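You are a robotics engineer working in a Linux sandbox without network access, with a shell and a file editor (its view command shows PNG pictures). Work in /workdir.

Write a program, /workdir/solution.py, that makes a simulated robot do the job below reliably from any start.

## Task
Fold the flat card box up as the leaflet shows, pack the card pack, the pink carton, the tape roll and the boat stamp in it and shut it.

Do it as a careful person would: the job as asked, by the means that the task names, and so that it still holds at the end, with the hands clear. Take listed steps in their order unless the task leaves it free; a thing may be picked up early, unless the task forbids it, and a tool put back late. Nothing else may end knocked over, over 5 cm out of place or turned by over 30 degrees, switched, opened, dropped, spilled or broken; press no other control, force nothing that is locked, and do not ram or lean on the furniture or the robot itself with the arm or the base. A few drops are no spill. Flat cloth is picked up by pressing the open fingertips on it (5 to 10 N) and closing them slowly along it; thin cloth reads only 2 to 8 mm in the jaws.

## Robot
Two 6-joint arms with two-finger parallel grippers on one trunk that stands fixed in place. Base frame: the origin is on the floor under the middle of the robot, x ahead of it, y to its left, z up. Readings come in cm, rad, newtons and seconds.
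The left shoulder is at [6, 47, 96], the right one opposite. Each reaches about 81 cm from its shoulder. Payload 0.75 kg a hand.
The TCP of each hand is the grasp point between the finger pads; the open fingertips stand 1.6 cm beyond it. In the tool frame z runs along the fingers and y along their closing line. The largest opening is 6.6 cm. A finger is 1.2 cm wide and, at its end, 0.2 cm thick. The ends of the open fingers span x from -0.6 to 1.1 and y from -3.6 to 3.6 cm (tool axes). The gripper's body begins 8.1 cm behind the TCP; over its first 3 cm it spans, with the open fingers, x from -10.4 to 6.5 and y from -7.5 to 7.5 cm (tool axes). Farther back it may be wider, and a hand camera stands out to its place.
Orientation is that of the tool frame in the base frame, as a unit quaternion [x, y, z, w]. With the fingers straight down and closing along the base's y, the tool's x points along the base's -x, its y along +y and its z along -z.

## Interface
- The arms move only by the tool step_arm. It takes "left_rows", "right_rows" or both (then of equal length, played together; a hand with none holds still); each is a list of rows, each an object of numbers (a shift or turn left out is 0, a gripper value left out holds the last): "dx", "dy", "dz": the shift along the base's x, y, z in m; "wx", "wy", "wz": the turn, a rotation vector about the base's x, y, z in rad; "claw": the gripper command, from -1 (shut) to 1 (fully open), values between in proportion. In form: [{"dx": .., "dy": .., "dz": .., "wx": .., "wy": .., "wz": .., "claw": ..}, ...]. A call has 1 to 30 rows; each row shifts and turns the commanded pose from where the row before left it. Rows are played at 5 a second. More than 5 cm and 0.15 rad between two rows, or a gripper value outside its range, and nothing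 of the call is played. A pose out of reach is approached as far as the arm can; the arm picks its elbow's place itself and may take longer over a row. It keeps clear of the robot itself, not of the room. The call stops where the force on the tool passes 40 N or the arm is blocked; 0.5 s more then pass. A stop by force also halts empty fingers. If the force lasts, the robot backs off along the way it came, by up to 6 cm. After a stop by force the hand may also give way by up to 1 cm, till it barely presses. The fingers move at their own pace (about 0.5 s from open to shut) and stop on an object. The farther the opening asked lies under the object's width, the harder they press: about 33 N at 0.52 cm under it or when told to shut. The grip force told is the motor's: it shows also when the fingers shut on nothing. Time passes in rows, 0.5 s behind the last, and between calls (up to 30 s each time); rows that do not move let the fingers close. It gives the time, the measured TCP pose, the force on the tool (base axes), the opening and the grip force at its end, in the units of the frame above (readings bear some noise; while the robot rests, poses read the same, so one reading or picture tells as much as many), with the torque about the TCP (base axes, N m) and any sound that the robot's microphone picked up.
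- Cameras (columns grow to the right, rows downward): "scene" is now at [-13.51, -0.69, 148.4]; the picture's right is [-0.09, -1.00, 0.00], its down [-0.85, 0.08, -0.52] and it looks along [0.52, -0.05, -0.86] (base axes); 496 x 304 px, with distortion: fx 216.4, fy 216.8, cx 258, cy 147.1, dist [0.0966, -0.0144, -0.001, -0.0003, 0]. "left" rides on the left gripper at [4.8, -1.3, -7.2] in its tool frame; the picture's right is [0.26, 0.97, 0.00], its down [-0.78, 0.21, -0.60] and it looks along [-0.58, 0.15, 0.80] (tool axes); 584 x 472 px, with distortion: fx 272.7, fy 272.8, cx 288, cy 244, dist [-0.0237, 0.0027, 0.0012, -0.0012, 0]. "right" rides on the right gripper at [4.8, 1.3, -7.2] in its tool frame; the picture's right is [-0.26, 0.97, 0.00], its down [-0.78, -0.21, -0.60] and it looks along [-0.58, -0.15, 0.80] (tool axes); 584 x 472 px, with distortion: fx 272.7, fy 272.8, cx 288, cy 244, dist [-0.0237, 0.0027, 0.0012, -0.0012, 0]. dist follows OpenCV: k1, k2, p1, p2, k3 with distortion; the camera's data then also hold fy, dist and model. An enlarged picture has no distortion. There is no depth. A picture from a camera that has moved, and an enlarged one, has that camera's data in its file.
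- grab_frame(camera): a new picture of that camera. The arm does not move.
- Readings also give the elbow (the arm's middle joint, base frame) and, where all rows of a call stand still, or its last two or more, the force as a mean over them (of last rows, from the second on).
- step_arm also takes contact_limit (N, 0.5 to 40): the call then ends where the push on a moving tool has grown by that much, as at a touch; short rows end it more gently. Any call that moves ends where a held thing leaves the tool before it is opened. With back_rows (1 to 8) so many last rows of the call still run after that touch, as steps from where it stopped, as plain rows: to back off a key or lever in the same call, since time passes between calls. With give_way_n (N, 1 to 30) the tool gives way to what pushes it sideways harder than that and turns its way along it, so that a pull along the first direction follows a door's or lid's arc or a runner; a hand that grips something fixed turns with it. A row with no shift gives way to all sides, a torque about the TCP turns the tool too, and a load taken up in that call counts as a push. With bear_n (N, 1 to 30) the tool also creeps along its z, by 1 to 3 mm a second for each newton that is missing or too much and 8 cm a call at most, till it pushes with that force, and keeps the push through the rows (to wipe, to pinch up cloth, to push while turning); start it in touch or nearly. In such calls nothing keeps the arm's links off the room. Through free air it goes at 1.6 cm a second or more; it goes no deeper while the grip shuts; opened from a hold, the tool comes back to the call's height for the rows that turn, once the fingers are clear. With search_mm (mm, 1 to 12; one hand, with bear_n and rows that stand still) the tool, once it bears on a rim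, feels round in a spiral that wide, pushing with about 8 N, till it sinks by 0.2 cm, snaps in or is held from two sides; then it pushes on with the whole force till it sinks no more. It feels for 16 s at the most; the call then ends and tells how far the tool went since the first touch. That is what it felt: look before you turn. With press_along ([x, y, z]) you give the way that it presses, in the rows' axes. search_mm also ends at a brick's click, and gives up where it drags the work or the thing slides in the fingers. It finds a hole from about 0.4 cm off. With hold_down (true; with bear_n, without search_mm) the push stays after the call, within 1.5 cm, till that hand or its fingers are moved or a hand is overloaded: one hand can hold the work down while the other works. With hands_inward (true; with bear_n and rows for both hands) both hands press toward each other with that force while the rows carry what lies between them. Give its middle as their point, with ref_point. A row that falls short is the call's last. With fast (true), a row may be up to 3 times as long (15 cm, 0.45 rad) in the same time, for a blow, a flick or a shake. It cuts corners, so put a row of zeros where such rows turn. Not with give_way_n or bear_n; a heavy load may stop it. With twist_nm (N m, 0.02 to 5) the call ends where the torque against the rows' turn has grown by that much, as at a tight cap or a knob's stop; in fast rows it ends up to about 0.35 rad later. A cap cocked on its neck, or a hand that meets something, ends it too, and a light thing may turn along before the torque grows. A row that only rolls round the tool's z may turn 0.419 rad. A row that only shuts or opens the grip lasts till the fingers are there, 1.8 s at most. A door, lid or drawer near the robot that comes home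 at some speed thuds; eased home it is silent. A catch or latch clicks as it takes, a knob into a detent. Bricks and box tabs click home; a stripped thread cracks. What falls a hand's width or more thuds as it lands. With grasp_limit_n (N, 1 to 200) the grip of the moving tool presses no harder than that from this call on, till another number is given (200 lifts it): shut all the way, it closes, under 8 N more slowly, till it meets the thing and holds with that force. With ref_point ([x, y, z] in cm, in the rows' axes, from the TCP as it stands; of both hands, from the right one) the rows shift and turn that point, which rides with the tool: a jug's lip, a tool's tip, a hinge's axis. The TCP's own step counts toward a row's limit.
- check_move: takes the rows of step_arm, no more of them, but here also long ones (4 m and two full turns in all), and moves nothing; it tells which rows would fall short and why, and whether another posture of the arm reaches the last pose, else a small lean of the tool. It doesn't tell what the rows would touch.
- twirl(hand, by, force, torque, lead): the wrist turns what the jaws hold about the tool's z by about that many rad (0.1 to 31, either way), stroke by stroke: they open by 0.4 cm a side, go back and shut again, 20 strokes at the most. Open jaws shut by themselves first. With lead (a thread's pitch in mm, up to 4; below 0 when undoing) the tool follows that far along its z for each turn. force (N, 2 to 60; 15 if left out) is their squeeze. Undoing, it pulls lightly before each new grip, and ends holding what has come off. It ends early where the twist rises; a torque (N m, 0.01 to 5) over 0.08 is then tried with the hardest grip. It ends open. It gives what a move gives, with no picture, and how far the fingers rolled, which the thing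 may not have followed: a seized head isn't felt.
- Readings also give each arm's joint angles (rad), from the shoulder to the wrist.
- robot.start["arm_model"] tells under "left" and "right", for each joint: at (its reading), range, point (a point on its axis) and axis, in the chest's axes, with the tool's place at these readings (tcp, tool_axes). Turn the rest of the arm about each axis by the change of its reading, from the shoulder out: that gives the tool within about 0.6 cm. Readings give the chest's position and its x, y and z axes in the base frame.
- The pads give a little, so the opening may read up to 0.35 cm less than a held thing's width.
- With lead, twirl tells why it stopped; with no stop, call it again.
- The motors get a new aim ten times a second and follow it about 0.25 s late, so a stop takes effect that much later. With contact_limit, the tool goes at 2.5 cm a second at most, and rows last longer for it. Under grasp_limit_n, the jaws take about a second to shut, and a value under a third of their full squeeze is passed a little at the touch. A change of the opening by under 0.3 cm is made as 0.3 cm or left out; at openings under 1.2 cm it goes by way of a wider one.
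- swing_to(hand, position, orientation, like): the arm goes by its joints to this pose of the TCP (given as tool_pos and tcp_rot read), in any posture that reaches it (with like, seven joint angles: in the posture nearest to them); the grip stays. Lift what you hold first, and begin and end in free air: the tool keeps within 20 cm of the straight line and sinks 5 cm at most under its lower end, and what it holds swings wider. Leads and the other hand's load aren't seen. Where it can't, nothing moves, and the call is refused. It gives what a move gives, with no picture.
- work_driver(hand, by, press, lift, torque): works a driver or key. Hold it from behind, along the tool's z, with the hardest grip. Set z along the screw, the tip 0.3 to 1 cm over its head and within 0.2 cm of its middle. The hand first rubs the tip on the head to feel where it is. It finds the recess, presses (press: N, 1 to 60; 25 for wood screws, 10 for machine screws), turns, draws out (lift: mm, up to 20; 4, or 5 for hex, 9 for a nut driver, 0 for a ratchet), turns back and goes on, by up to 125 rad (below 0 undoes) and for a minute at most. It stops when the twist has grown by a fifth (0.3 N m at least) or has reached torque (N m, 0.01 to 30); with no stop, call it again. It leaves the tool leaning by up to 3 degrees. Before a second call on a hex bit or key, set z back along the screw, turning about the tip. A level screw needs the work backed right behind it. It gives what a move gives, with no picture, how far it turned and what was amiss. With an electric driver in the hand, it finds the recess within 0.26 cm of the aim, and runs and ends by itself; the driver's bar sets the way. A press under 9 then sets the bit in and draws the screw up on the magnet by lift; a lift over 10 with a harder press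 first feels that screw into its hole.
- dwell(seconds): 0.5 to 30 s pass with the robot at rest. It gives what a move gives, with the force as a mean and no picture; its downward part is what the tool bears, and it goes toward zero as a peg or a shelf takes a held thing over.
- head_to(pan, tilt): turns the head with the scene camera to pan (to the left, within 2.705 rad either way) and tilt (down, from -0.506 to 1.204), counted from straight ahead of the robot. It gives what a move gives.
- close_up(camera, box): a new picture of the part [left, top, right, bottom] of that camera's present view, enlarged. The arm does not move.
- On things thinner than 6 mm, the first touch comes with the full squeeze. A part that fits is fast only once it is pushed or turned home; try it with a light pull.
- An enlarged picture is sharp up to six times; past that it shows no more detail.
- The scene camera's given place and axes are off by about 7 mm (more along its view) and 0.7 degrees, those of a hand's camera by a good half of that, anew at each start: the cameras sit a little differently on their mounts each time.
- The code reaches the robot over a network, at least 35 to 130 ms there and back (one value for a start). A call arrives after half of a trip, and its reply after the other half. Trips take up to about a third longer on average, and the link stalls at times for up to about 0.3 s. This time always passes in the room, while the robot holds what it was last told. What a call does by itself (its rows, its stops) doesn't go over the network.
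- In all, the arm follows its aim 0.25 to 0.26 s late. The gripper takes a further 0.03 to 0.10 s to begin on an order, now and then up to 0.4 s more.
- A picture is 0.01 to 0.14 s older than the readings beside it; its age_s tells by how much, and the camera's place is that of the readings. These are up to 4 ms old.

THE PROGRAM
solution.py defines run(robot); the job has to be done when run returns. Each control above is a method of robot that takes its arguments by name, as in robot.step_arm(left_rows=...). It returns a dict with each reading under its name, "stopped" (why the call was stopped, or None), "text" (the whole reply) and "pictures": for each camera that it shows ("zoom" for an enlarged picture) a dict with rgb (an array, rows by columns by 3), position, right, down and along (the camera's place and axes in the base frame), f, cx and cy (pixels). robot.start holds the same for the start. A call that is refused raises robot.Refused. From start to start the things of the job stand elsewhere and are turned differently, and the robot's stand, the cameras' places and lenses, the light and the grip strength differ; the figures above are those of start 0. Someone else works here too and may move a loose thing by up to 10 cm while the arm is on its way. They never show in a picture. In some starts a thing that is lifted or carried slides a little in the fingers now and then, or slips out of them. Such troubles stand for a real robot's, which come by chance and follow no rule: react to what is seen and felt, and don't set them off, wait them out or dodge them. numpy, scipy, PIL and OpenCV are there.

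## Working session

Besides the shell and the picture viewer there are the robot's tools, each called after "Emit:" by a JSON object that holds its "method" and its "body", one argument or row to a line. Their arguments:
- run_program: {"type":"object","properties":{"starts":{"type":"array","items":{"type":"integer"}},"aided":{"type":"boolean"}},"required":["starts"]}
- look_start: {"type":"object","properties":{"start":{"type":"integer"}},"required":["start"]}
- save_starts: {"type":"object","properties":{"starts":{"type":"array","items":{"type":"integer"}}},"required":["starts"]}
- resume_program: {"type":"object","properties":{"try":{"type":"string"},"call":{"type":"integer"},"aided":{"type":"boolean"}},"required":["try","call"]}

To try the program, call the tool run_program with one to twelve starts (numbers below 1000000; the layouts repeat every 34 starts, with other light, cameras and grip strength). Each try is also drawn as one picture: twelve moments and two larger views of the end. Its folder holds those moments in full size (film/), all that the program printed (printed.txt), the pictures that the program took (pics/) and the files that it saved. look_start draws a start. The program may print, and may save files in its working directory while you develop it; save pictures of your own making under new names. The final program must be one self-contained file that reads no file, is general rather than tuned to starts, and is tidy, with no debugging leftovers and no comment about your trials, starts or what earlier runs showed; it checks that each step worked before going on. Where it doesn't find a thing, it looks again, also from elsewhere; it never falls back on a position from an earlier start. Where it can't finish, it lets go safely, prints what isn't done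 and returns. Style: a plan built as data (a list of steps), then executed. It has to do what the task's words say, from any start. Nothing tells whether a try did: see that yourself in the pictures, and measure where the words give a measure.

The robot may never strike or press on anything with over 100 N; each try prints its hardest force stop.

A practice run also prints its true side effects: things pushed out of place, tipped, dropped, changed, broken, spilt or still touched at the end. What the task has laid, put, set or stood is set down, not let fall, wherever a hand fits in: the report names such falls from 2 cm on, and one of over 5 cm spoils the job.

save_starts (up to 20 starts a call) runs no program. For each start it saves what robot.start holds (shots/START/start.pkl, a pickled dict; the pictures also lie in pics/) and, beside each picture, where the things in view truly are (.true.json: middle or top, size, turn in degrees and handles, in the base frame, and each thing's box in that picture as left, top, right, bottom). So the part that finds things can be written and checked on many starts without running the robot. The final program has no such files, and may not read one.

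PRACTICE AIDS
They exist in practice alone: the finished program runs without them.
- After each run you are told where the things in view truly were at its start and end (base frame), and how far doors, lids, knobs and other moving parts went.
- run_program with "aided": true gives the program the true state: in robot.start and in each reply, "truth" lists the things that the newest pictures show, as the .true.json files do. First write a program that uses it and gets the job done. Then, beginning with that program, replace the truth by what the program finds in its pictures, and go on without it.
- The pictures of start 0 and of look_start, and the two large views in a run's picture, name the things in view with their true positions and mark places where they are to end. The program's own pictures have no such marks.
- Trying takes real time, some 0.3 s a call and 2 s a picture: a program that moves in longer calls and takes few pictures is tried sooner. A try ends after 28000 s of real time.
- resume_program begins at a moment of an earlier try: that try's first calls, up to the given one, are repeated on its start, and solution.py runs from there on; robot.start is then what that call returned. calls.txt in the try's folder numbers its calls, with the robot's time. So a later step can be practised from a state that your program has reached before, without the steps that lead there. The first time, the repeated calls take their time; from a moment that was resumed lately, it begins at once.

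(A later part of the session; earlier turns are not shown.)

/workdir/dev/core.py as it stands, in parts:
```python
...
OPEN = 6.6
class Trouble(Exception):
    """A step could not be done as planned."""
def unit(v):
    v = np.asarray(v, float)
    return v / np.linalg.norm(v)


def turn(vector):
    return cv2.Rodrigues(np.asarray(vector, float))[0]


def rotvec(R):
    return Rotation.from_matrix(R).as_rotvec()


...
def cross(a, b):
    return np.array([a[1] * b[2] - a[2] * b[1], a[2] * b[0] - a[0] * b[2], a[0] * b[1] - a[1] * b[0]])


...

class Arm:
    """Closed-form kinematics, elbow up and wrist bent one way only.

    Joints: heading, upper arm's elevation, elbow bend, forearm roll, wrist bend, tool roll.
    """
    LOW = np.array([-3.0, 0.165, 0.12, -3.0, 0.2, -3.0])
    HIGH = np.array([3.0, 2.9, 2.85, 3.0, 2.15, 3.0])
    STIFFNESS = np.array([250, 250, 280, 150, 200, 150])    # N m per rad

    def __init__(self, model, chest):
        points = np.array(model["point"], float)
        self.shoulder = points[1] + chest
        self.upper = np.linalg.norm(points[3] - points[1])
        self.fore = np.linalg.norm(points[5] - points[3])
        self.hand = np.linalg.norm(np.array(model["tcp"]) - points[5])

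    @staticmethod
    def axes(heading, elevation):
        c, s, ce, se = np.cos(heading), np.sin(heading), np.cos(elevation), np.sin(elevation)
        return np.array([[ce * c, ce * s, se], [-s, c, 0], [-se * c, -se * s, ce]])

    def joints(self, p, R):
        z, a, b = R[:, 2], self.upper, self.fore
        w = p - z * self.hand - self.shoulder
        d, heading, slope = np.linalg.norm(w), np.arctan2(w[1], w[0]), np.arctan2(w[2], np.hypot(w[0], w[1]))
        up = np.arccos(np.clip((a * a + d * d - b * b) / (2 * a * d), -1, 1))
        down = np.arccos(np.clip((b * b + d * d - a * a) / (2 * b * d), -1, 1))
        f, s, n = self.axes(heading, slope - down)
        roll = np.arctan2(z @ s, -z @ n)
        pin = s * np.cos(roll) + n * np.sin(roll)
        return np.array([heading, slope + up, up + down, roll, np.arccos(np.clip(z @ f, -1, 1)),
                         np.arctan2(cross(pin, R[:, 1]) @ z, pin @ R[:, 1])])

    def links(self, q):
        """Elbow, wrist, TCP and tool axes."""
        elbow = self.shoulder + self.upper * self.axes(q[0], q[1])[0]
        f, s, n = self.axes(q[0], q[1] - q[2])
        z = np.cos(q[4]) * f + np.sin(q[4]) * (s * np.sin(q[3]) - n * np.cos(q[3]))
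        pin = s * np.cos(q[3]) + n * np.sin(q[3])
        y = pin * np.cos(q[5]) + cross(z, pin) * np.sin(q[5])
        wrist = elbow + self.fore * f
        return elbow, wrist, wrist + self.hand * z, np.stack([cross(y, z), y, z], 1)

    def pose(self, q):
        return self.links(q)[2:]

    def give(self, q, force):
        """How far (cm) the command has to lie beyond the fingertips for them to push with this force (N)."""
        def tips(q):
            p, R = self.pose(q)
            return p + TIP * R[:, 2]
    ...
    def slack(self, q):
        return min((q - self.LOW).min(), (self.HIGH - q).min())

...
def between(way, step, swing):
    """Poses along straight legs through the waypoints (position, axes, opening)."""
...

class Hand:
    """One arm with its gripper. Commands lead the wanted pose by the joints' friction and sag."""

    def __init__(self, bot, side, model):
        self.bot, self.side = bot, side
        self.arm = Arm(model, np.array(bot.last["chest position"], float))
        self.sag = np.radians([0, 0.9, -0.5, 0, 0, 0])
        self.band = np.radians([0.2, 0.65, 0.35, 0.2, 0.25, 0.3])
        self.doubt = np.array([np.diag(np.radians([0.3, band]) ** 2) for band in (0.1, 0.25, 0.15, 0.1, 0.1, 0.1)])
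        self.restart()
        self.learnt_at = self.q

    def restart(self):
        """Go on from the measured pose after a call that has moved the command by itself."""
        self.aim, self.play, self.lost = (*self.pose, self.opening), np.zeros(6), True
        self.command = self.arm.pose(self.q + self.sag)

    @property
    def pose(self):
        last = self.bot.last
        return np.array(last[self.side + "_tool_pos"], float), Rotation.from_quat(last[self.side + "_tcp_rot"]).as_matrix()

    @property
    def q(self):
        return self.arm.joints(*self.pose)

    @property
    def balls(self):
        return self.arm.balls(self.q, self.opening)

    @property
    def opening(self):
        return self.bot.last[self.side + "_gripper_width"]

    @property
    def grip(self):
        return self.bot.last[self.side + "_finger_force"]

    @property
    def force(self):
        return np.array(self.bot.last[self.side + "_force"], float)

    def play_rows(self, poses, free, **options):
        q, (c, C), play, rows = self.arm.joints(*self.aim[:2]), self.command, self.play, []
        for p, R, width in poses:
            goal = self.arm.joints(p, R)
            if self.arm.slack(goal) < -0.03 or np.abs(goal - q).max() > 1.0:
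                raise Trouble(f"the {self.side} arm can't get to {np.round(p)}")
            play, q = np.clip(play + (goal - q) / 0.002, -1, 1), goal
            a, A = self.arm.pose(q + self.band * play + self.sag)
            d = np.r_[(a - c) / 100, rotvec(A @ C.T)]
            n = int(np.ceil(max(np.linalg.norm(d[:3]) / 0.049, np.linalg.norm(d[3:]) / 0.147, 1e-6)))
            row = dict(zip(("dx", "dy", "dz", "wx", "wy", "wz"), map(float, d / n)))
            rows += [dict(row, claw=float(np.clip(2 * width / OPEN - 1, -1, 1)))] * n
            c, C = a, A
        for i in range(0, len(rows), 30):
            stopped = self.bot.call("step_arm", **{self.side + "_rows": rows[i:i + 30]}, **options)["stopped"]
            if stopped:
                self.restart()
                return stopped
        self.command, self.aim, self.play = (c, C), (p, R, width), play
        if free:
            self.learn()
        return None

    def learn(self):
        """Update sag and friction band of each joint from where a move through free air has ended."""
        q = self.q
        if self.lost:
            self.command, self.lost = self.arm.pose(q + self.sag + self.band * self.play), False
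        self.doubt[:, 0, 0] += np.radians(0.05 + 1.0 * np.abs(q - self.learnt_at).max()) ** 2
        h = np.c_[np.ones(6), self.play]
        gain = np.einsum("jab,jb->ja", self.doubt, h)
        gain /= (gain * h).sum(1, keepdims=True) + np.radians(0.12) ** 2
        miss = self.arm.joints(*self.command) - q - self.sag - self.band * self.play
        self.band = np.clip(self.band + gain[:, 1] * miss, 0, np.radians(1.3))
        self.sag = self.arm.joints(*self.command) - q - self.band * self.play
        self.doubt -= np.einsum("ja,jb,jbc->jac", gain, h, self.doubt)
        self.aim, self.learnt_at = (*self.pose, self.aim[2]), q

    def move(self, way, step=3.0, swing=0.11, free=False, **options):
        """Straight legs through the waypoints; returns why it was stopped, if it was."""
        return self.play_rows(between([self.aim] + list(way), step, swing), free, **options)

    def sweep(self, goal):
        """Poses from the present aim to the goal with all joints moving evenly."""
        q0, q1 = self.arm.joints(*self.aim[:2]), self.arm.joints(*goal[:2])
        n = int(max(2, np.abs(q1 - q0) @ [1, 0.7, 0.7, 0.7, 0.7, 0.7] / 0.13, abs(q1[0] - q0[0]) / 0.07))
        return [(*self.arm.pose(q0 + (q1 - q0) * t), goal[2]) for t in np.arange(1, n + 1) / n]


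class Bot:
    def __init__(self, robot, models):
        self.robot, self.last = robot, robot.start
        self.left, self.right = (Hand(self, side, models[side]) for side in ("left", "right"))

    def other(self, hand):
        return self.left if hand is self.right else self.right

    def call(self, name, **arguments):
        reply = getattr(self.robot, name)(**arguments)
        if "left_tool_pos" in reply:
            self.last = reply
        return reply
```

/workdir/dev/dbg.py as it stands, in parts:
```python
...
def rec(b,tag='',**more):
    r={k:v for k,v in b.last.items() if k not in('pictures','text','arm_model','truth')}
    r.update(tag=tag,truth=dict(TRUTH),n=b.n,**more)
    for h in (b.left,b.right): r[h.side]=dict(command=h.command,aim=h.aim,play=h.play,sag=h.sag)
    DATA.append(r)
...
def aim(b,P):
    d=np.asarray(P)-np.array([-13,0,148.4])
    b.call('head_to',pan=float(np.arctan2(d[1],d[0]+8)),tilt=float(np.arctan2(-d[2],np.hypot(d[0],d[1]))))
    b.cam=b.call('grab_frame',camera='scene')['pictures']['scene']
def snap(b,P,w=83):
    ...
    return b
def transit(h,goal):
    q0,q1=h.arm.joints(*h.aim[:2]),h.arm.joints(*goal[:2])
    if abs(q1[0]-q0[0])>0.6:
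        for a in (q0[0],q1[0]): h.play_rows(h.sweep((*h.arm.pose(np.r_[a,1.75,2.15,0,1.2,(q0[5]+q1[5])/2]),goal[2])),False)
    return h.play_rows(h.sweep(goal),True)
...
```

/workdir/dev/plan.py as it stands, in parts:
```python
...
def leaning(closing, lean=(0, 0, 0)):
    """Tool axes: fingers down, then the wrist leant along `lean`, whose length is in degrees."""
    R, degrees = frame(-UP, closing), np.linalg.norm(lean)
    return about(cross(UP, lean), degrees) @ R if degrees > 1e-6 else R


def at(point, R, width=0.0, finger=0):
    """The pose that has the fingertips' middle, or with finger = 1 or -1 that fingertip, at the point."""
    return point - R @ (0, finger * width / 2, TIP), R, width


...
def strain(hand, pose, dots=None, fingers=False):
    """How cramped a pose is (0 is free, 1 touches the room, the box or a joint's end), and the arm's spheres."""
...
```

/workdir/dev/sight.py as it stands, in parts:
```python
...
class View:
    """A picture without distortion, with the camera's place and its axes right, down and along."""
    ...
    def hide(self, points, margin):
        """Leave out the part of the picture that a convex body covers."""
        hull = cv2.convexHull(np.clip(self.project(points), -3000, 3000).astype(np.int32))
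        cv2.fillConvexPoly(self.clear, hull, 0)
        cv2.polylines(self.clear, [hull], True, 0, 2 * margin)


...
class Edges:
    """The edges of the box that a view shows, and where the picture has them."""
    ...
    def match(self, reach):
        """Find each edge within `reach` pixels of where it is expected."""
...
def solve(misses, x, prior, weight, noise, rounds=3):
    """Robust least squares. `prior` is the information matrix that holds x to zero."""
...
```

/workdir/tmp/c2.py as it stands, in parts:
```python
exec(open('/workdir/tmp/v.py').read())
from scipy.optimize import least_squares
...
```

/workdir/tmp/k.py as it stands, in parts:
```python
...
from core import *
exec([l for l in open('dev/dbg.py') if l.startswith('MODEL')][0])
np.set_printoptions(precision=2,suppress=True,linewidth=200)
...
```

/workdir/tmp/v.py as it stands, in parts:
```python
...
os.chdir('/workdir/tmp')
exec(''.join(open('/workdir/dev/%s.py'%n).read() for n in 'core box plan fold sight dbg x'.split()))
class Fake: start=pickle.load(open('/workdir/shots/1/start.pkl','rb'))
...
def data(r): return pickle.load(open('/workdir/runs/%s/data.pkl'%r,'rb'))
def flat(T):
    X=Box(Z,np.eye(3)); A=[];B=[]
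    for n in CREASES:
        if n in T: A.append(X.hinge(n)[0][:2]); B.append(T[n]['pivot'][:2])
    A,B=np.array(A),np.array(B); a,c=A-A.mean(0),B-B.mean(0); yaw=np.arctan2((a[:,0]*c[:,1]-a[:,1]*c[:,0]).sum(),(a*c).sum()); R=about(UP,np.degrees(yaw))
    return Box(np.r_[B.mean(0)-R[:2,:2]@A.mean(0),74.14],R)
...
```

```bash
cd /workdir; python3 - <<'EOF'
s=open('dev/core.py').read()
a=s.index('class Arm:'); z=s.index('    def pose(self, q):')
s=s[:a]+'''class Arm:
    """Closed-form kinematics, elbow up and wrist bent one way only.

    Joints: heading, upper arm's elevation, elbow bend, forearm roll, wrist bend, tool roll.
    `errors` holds the joints' offsets, then the shift and the tilt of the arm's foot.
    """
    LOW = np.array([-3.0, 0.165, 0.12, -3.0, 0.2, -3.0])
    HIGH = np.array([3.0, 2.9, 2.85, 3.0, 2.15, 3.0])
    STIFFNESS = np.array([250, 250, 280, 150, 200, 150])    # N m per rad

    def __init__(self, shoulder, lengths, errors=np.zeros(11)):
        self.upper, self.fore, self.hand = lengths
        self.offsets, self.shoulder, self.foot = errors[:6], shoulder + errors[6:9], turn(np.r_[errors[9:11], 0])

    @staticmethod
    def axes(heading, elevation):
        c, s, ce, se = np.cos(heading), np.sin(heading), np.cos(elevation), np.sin(elevation)
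        return np.array([[ce * c, ce * s, se], [-s, c, 0], [-se * c, -se * s, ce]])

    def joints(self, p, R):
        _, y, z = R.T @ self.foot
        a, b, w = self.upper, self.fore, (p - self.shoulder) @ self.foot - z * self.hand
        d, heading, slope = np.linalg.norm(w), np.arctan2(w[1], w[0]), np.arctan2(w[2], np.hypot(w[0], w[1]))
        up, down, bend = np.arccos(np.clip([(a * a + d * d - b * b) / (2 * a * d), (b * b + d * d - a * a) / (2 * b * d), 1], -1, 1))
        f, s, n = self.axes(heading, slope - down)
        roll, bend = np.arctan2(z @ s, -z @ n), np.arccos(min(1.0, z @ f))
        pin = s * np.cos(roll) + n * np.sin(roll)
        return np.array([heading, slope + up, up + down, roll, bend, np.arctan2(cross(pin, y) @ z, pin @ y)]) - self.offsets

    def links(self, q):
        """Elbow, wrist, TCP and tool axes."""
        q = q + self.offsets
        elbow = self.shoulder + self.upper * self.foot @ self.axes(q[0], q[1])[0]
        f, s, n = self.axes(q[0], q[1] - q[2]) @ self.foot.T
        z = np.cos(q[4]) * f + np.sin(q[4]) * (s * np.sin(q[3]) - n * np.cos(q[3]))
        pin = s * np.cos(q[3]) + n * np.sin(q[3])
        y = pin * np.cos(q[5]) + cross(z, pin) * np.sin(q[5])
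        wrist = elbow + self.fore * f
        return elbow, wrist, wrist + self.hand * z, np.array([cross(y, z), y, z]).T

'''.replace("up, down, bend = np.arccos(np.clip([(a * a + d * d - b * b) / (2 * a * d), (b * b + d * d - a * a) / (2 * b * d), 1], -1, 1))","up, down = np.arccos(np.clip([(a * a + d * d - b * b) / (2 * a * d), (b * b + d * d - a * a) / (2 * b * d)], -1, 1))")+s[z:]
a=s.index('class Hand:'); z=s.index('class Bot:')
s=s[:a]+'''class Hand:
    """One arm with its gripper.

    `motors` is the arm as it is read and commanded, `arm` as it truly stands.
    Commands lead the wanted pose by the joints' friction and sag.
    """

    def __init__(self, bot, side, model):
        self.bot, self.side = bot, side
        points = np.vstack([model["point"][1::2], model["tcp"]]) + bot.last["chest position"]
        self.build = points[0], np.linalg.norm(np.diff(points, axis=0), axis=1)
        self.motors = self.arm = Arm(*self.build)
        self.errors = np.zeros(17)
        self.sag = np.radians([0, 0.9, -0.5, 0, 0, 0])
        self.band = np.radians([0.15, 0.7, 0.35, 0.2, 0.25, 0.2])
        self.doubt = np.array([np.diag(np.radians([0.3, band]) ** 2) for band in (0.1, 0.25, 0.15, 0.1, 0.1, 0.1)])
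        self.restart()
        self.learnt_at = self.q

    def correct(self, errors):
        """Take these errors of the arm (11) and of its camera's mount (6) into account from now on."""
        self.errors, self.arm = errors, Arm(*self.build, errors)
        self.aim = (*self.pose, self.aim[2])

    def restart(self):
        """Go on from the measured pose after a call that has moved the command by itself."""
        self.aim, self.play, self.lost = (*self.pose, self.opening), np.zeros(6), True
        self.command = self.motors.pose(self.q + self.sag)

    @property
    def reading(self):
        last = self.bot.last
        return np.array(last[self.side + "_tool_pos"], float), Rotation.from_quat(last[self.side + "_tcp_rot"]).as_matrix()

    @property
    def q(self):
        return self.motors.joints(*self.reading)

    @property
    def pose(self):
        return self.arm.pose(self.q)

    @property
    def balls(self):
        return self.arm.balls(self.q, self.opening)

    @property
    def opening(self):
        return self.bot.last[self.side + "_gripper_width"]

    @property
    def grip(self):
        return self.bot.last[self.side + "_finger_force"]

    @property
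    def force(self):
        return np.array(self.bot.last[self.side + "_force"], float)

    def rows(self, poses):
        """The rows that lead through these poses; the hand takes it that they will be played."""
        q, (c, C), play, rows = self.arm.joints(*self.aim[:2]), self.command, self.play, []
        for p, R, width in poses:
            goal = self.arm.joints(p, R)
            if self.arm.slack(goal) < -0.05 or np.abs(goal - q).max() > 1.0:
                raise Trouble(f"the {self.side} arm can't get to {np.round(p)}")
            play, q = np.clip(play + (goal - q) / 0.002, -1, 1), goal
            a, A = self.motors.pose(q + self.band * play + self.sag)
            d = np.r_[(a - c) / 100, rotvec(A @ C.T)]
            n = int(np.ceil(max(np.linalg.norm(d[:3]) / 0.049, np.linalg.norm(d[3:]) / 0.147, 1e-6)))
            row = dict(zip(("dx", "dy", "dz", "wx", "wy", "wz"), map(float, d / n)))
            rows += [dict(row, claw=float(np.clip(2 * width / OPEN - 1, -1, 1)))] * n
            c, C = a, A
        self.command, self.aim, self.play = (c, C), (p, R, width), play
        return rows

    def play_rows(self, poses, free, **options):
        rows = self.rows(poses)
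        for i in range(0, len(rows), 30):
            stopped = self.bot.call("step_arm", **{self.side + "_rows": rows[i:i + 30]}, **options)["stopped"]
            if stopped:
                self.restart()
                return stopped
        if free:
            self.learn()
        return None

    def learn(self):
        """Update sag and friction band of each joint from where a move through free air has ended."""
        q = self.q
        if self.lost:
            self.command, self.lost = self.motors.pose(q + self.sag + self.band * self.play), False
        self.doubt[:, 0, 0] += np.radians(0.05 + 1.0 * np.abs(q - self.learnt_at).max()) ** 2
        h = np.c_[np.ones(6), self.play]
        gain = np.einsum("jab,jb->ja", self.doubt, h)
        gain /= (gain * h).sum(1, keepdims=True) + np.radians(0.12) ** 2
        lead = self.motors.joints(*self.command) - q
        self.band = np.clip(self.band + gain[:, 1] * (lead - self.sag - self.band * self.play), 0, np.radians(1.3))
        self.sag = lead - self.band * self.play
        self.doubt -= np.einsum("ja,jb,jbc->jac", gain, h, self.doubt)
        self.aim, self.learnt_at = (*self.pose, self.aim[2]), q

    def move(self, way, step=3.0, swing=0.11, free=False, **options):
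        """Straight legs through the waypoints; returns why it was stopped, if it was."""
        return self.play_rows(between([self.aim] + list(way), step, swing), free, **options)


'''+s[z:]
open('dev/core.py','w').write(s)
s=open('dev/dbg.py').read()
a=s.index('def transit'); z=s.index('def tips')
s=s[:a]+s[z:]
open('dev/dbg.py','w').write(s)
EOF
cat > dev/calib.py <<'EOF'


# ---------------------------------------------------------------- learning the errors of arms and cameras

ERRORS = np.r_[np.radians([1.5, 1, 1, 3, 2.5, 3]), 1.3, 1.3, 0.3, np.radians([0.5, 0.5]), [0.6] * 3, np.radians([0.4] * 3)]


class Shot:
    """A picture of a hand's camera with the joint readings that go with it."""

    def __init__(self, hand):
        self.hand, self.picture = hand, hand.bot.call("grab_frame", camera=hand.side)["pictures"][hand.side]
        self.q, self.opening, self.reading = hand.q, hand.opening, hand.reading
        self.plain = View(self.picture)

    def camera(self, errors):
        (p0, R0), (p, R) = self.reading, Arm(*self.hand.build, errors).pose(self.q)
        return p + R @ ((self.plain.position - p0) @ R0 + errors[11:14]), R @ turn(errors[14:]) @ R0.T @ self.plain.axes

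    def view(self, margin=10):
        view, (p, R) = View(self.picture), self.hand.arm.pose(self.q)
        view.position, view.axes = self.camera(self.hand.errors)
        finger = np.array([(x, y, z) for xs, ys, z in (((-0.5, 1), (0, 0.3), 1.7), ((-1.6, 1.9), (0, 3.6), -4), ((-1.6, 1.9), (0,), -6))
                           for x in xs for y in ys])
        for side in (1, -1):
            view.hide(p + ((finger + (0, self.opening / 2, 0)) * (1, side, 1)) @ R.T, margin)
        return view


def fit_camera(view, box, reaches=(50, 35, 22, 12, 6, 4, 3), spread=(1.5, 0.06)):
    """Move a view's camera till the box lies as in its picture. Returns the share of edges found, and the information."""
    position, axes, x = view.position, view.axes, np.zeros(6)

    def pose(x):
        return position + x[:3], turn(x[3:]) @ axes

    for reach in reaches:
        edges = Edges(view, box).match(reach)
        x, information = solve(lambda x: edges.misses(box, pose(x)), x, np.diag(np.repeat(spread, 3) ** -2.0),
                               0.15 * edges.weight, max(1, reach / 2.5), 2)
        view.position, view.axes = pose(x)
    return (edges.weight * (np.abs(edges.misses(box)) < 1.5)).sum() / max(80, len(edges.weight)), information


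def shown_share(hand, pose, dots):
    """Roughly which share of these points the hand's camera shows clear of the fingers."""
    q = (dots - pose[0]) @ pose[1] - (4.8, 0, -7.2)
    depth = np.maximum(q @ (-0.58, 0, 0.81), 1e-3)
    down = q @ (-0.81, 0, -0.58) / depth
    return ((np.abs(q[:, 1]) < depth) & (down > -0.85) & (down < 0.1)).mean()


def viewpoints(hand, box, count):
    """Poses, as unlike each other as may be, from which the hand's camera shows most of the box."""
    random, dots, found = np.random.default_rng(0), box.dots(), []
    toward = unit((hand.arm.shoulder - box.middle) * (1, 1, 0))
    for _ in range(4000):
        place = box.middle + 9 * toward + random.uniform((-12, -12, 7), (12, 12, 14))
        pose = at(place, leaning(heading(random.uniform(0, 360)), heading(random.uniform(0, 360)) * random.uniform(0, 48)), OPEN)
        if shown_share(hand, pose, dots) > 0.65 and strain(hand, pose, dots, True)[0] < 0.2:
            found.append(pose)
    if len(found) < count:
        raise Trouble(f"the {hand.side} hand finds no view of the box")
    qs = np.array([hand.arm.joints(*pose[:2]) for pose in found]) * (3, 2, 2, 1, 1.5, 0.7)
    chosen = [int(qs[:, 5].argmin())]
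    while len(chosen) < count:
        chosen.append(int(np.linalg.norm(qs[:, None] - qs[chosen], axis=2).min(1).argmax()))
    return [found[i] for i in sorted(chosen, key=lambda i: qs[i, 5])]


def fit_hand(hand, shots, box):
    """Find the hand's errors from its pictures of the box. Returns how many pictures agree with them."""
    for margin in (25, 10):
        fits = []
        for shot in shots:
            view = shot.view(margin)
            share, information = fit_camera(view, box)
            if share > 0.6:
                scatter = np.linalg.inv(information) + np.diag(np.repeat((0.05, 0.002), 3) ** 2)
                fits.append((shot, view, np.linalg.cholesky(np.linalg.inv(scatter)).T))
        if len(fits) < 4:
            return 0

        def misses(errors):
            return np.concatenate([whiten @ np.r_[position - view.position, rotvec(axes @ view.axes.T)]
                                   for shot, view, whiten in fits for position, axes in [shot.camera(errors)]])

        errors = hand.errors
        for noise in (50, 10, 3):
            errors, _ = solve(misses, errors, np.diag(ERRORS ** -2), noise ** 2, noise, 2)
        hand.correct(errors)
    return int((np.abs(misses(errors)).reshape(-1, 6).max(1) < 4).sum())
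EOF
sed -i "s/core box plan fold sight dbg x/core box plan fold sight calib dbg x/" tmp/v.py
cat > tmp/c3.py <<'EOF'
exec(open('/workdir/tmp/v.py').read())
CAL={}
for r in sys.argv[1:]:
  D=data(r); X=flat(D[-1]['truth'])
  for h in (H,L):
    S=[]
    for d in D:
        if d['tag']=='hand' and d['side']==h.side:
            s=Shot.__new__(Shot); s.hand,s.picture,s.reading,s.opening=h,d['cam'],d['pose'],6.6; s.q=h.motors.joints(*s.reading); s.plain=View(s.picture); S.append(s)
    h.correct(np.zeros(17)); t0=time.time(); n=fit_hand(h,S,X); full=h.arm; CAL[(int(r.split('start')[1]),h.side)]=[round(float(x),4) for x in h.errors]
    print(r,h.side,n,np.degrees(h.errors[:6]),h.errors[6:9],h.errors[11:14],round(time.time()-t0))
    qs=np.array([s.q for s in S])*(3,2,2,1,1.5,.7)
    test=[full.joints(*at(np.array([x,y*(1 if h is L else -1)+5,76.]),leaning(heading(sp),heading(a)*25))[:2]) for x in (26,40) for y in (0,10) for sp in (0,130,250) for a in (0,90,180,270)]
    test=[q for q in test if full.slack(q)>0.05]
    for k in (8,12):
        c=[int(qs[:,5].argmin())]
        while len(c)<k: c.append(int(np.linalg.norm(qs[:,None]-qs[c],axis=2).min(1).argmax()))
        h.correct(np.zeros(17)); n=fit_hand(h,[S[i] for i in c],X); e=np.array([h.arm.pose(q)[0]-full.pose(q)[0] for q in test]); print('   ',k,n,np.sqrt((e**2).mean(0)),abs(e).max(0))
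open('/workdir/dev/cal.py','w').write('CAL='+repr(CAL)+'\n')
t0=time.time(); print(len(viewpoints(H,X,12)),len(viewpoints(L,X,12)),time.time()-t0)
EOF
python3 tmp/c3.py 033_start1 033_start2 033_start42
```

```text
033_start1 right 36 [ 1.41  0.46 -0.33 -3.96 -3.77 -0.63] [-1.42  0.13  0.1 ] [ 0.03  0.18 -0.28] 8
    8 8 [0.02 0.02 0.01] [0.02 0.04 0.02]
    12 12 [0.01 0.   0.02] [0.02 0.01 0.02]
033_start1 left 36 [ 0.97 -0.17  0.45 -2.94  0.02 -1.29] [0.26 0.22 0.08] [-0.54  0.24  0.09] 8
    8 8 [0.03 0.01 0.02] [0.05 0.01 0.03]
    12 12 [0.02 0.01 0.01] [0.04 0.01 0.01]
033_start2 right 36 [-0.3  -0.19 -0.3   0.99 -0.05 -2.62] [-0.27 -0.15  0.04] [-0.36  0.   -0.21] 7
    8 8 [0.01 0.01 0.01] [0.02 0.02 0.01]
    12 12 [0.01 0.01 0.  ] [0.02 0.01 0.01]
033_start2 left 36 [-0.89 -0.6  -0.09  3.5  -1.99  1.88] [-0.63 -0.51 -0.02] [ 0.17 -0.3  -0.46] 7
    8 8 [0.01 0.   0.02] [0.02 0.01 0.04]
    12 12 [0.   0.01 0.01] [0.01 0.01 0.02]
033_start42 right 36 [-0.91  0.05  0.26  2.93  0.39 -3.53] [ 0.16 -0.1   0.14] [-1.25 -0.22  1.59] 7
    8 8 [0.02 0.09 0.1 ] [0.02 0.11 0.11]
    12 12 [0.01 0.05 0.02] [0.02 0.06 0.03]
033_start42 left 36 [ 0.15 -0.19  0.07 -0.62  0.7   0.04] [0.29 0.11 0.13] [ 0.5  -0.34 -0.17] 7
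    8 8 [0.01 0.01 0.  ] [0.02 0.01 0.01]
    12 12 [0.01 0.01 0.01] [0.01 0.01 0.01]
12 12 1.35410737991333
```

```bash
cd /workdir; ls; ls dev tmp; wc -l dev/*.py; cat b.sh last.sh
```

```text
__pycache__
b.sh
dev
last.sh
mont.py
pics
runs
shots
solution.py
start0
tmp
vis.py
dev:
box.py
cal.py
calib.py
core.py
dbg.py
e1.py
e10.py
e11.py
e12.py
e13.py
e14.py
e15.py
e16.py
e17.py
e18.py
e2.py
e3.py
e4.py
e5.py
e6.py
e7.py
e8.py
e9.py
fold.py
kin.py
lib0.py
plan.py
rec.py
sight.py
x.py
y.py

tmp:
a.png
an1.py
an2.py
b.png
c1.py
c2.py
c3.py
cal_033_start1.pkl
cal_033_start2.pkl
cal_033_start42.pkl
geo.py
k.py
k2.py
k3.py
k4.py
log.txt
m0.png
m1.png
m2.png
o1
off.py
r.py
s1.py
s2.py
v.py
   97 dev/box.py
    1 dev/cal.py
   92 dev/calib.py
  238 dev/core.py
   45 dev/dbg.py
   23 dev/e1.py
   23 dev/e10.py
   43 dev/e11.py
   31 dev/e12.py
   31 dev/e13.py
   26 dev/e14.py
   13 dev/e15.py
    8 dev/e16.py
   19 dev/e17.py
   17 dev/e18.py
   23 dev/e2.py
   36 dev/e3.py
   28 dev/e4.py
   29 dev/e5.py
   43 dev/e6.py
   43 dev/e7.py
   63 dev/e8.py
   59 dev/e9.py
  111 dev/fold.py
   23 dev/kin.py
   91 dev/lib0.py
  134 dev/plan.py
    5 dev/rec.py
  157 dev/sight.py
   95 dev/x.py
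   56 dev/y.py
 1703 total
cd /workdir; F=""; for n in "$@"; do F="$F dev/$n.py"; done; cat $F > solution.py; python3 -m py_compile solution.py
ls -d /workdir/runs/* | tail -1
```

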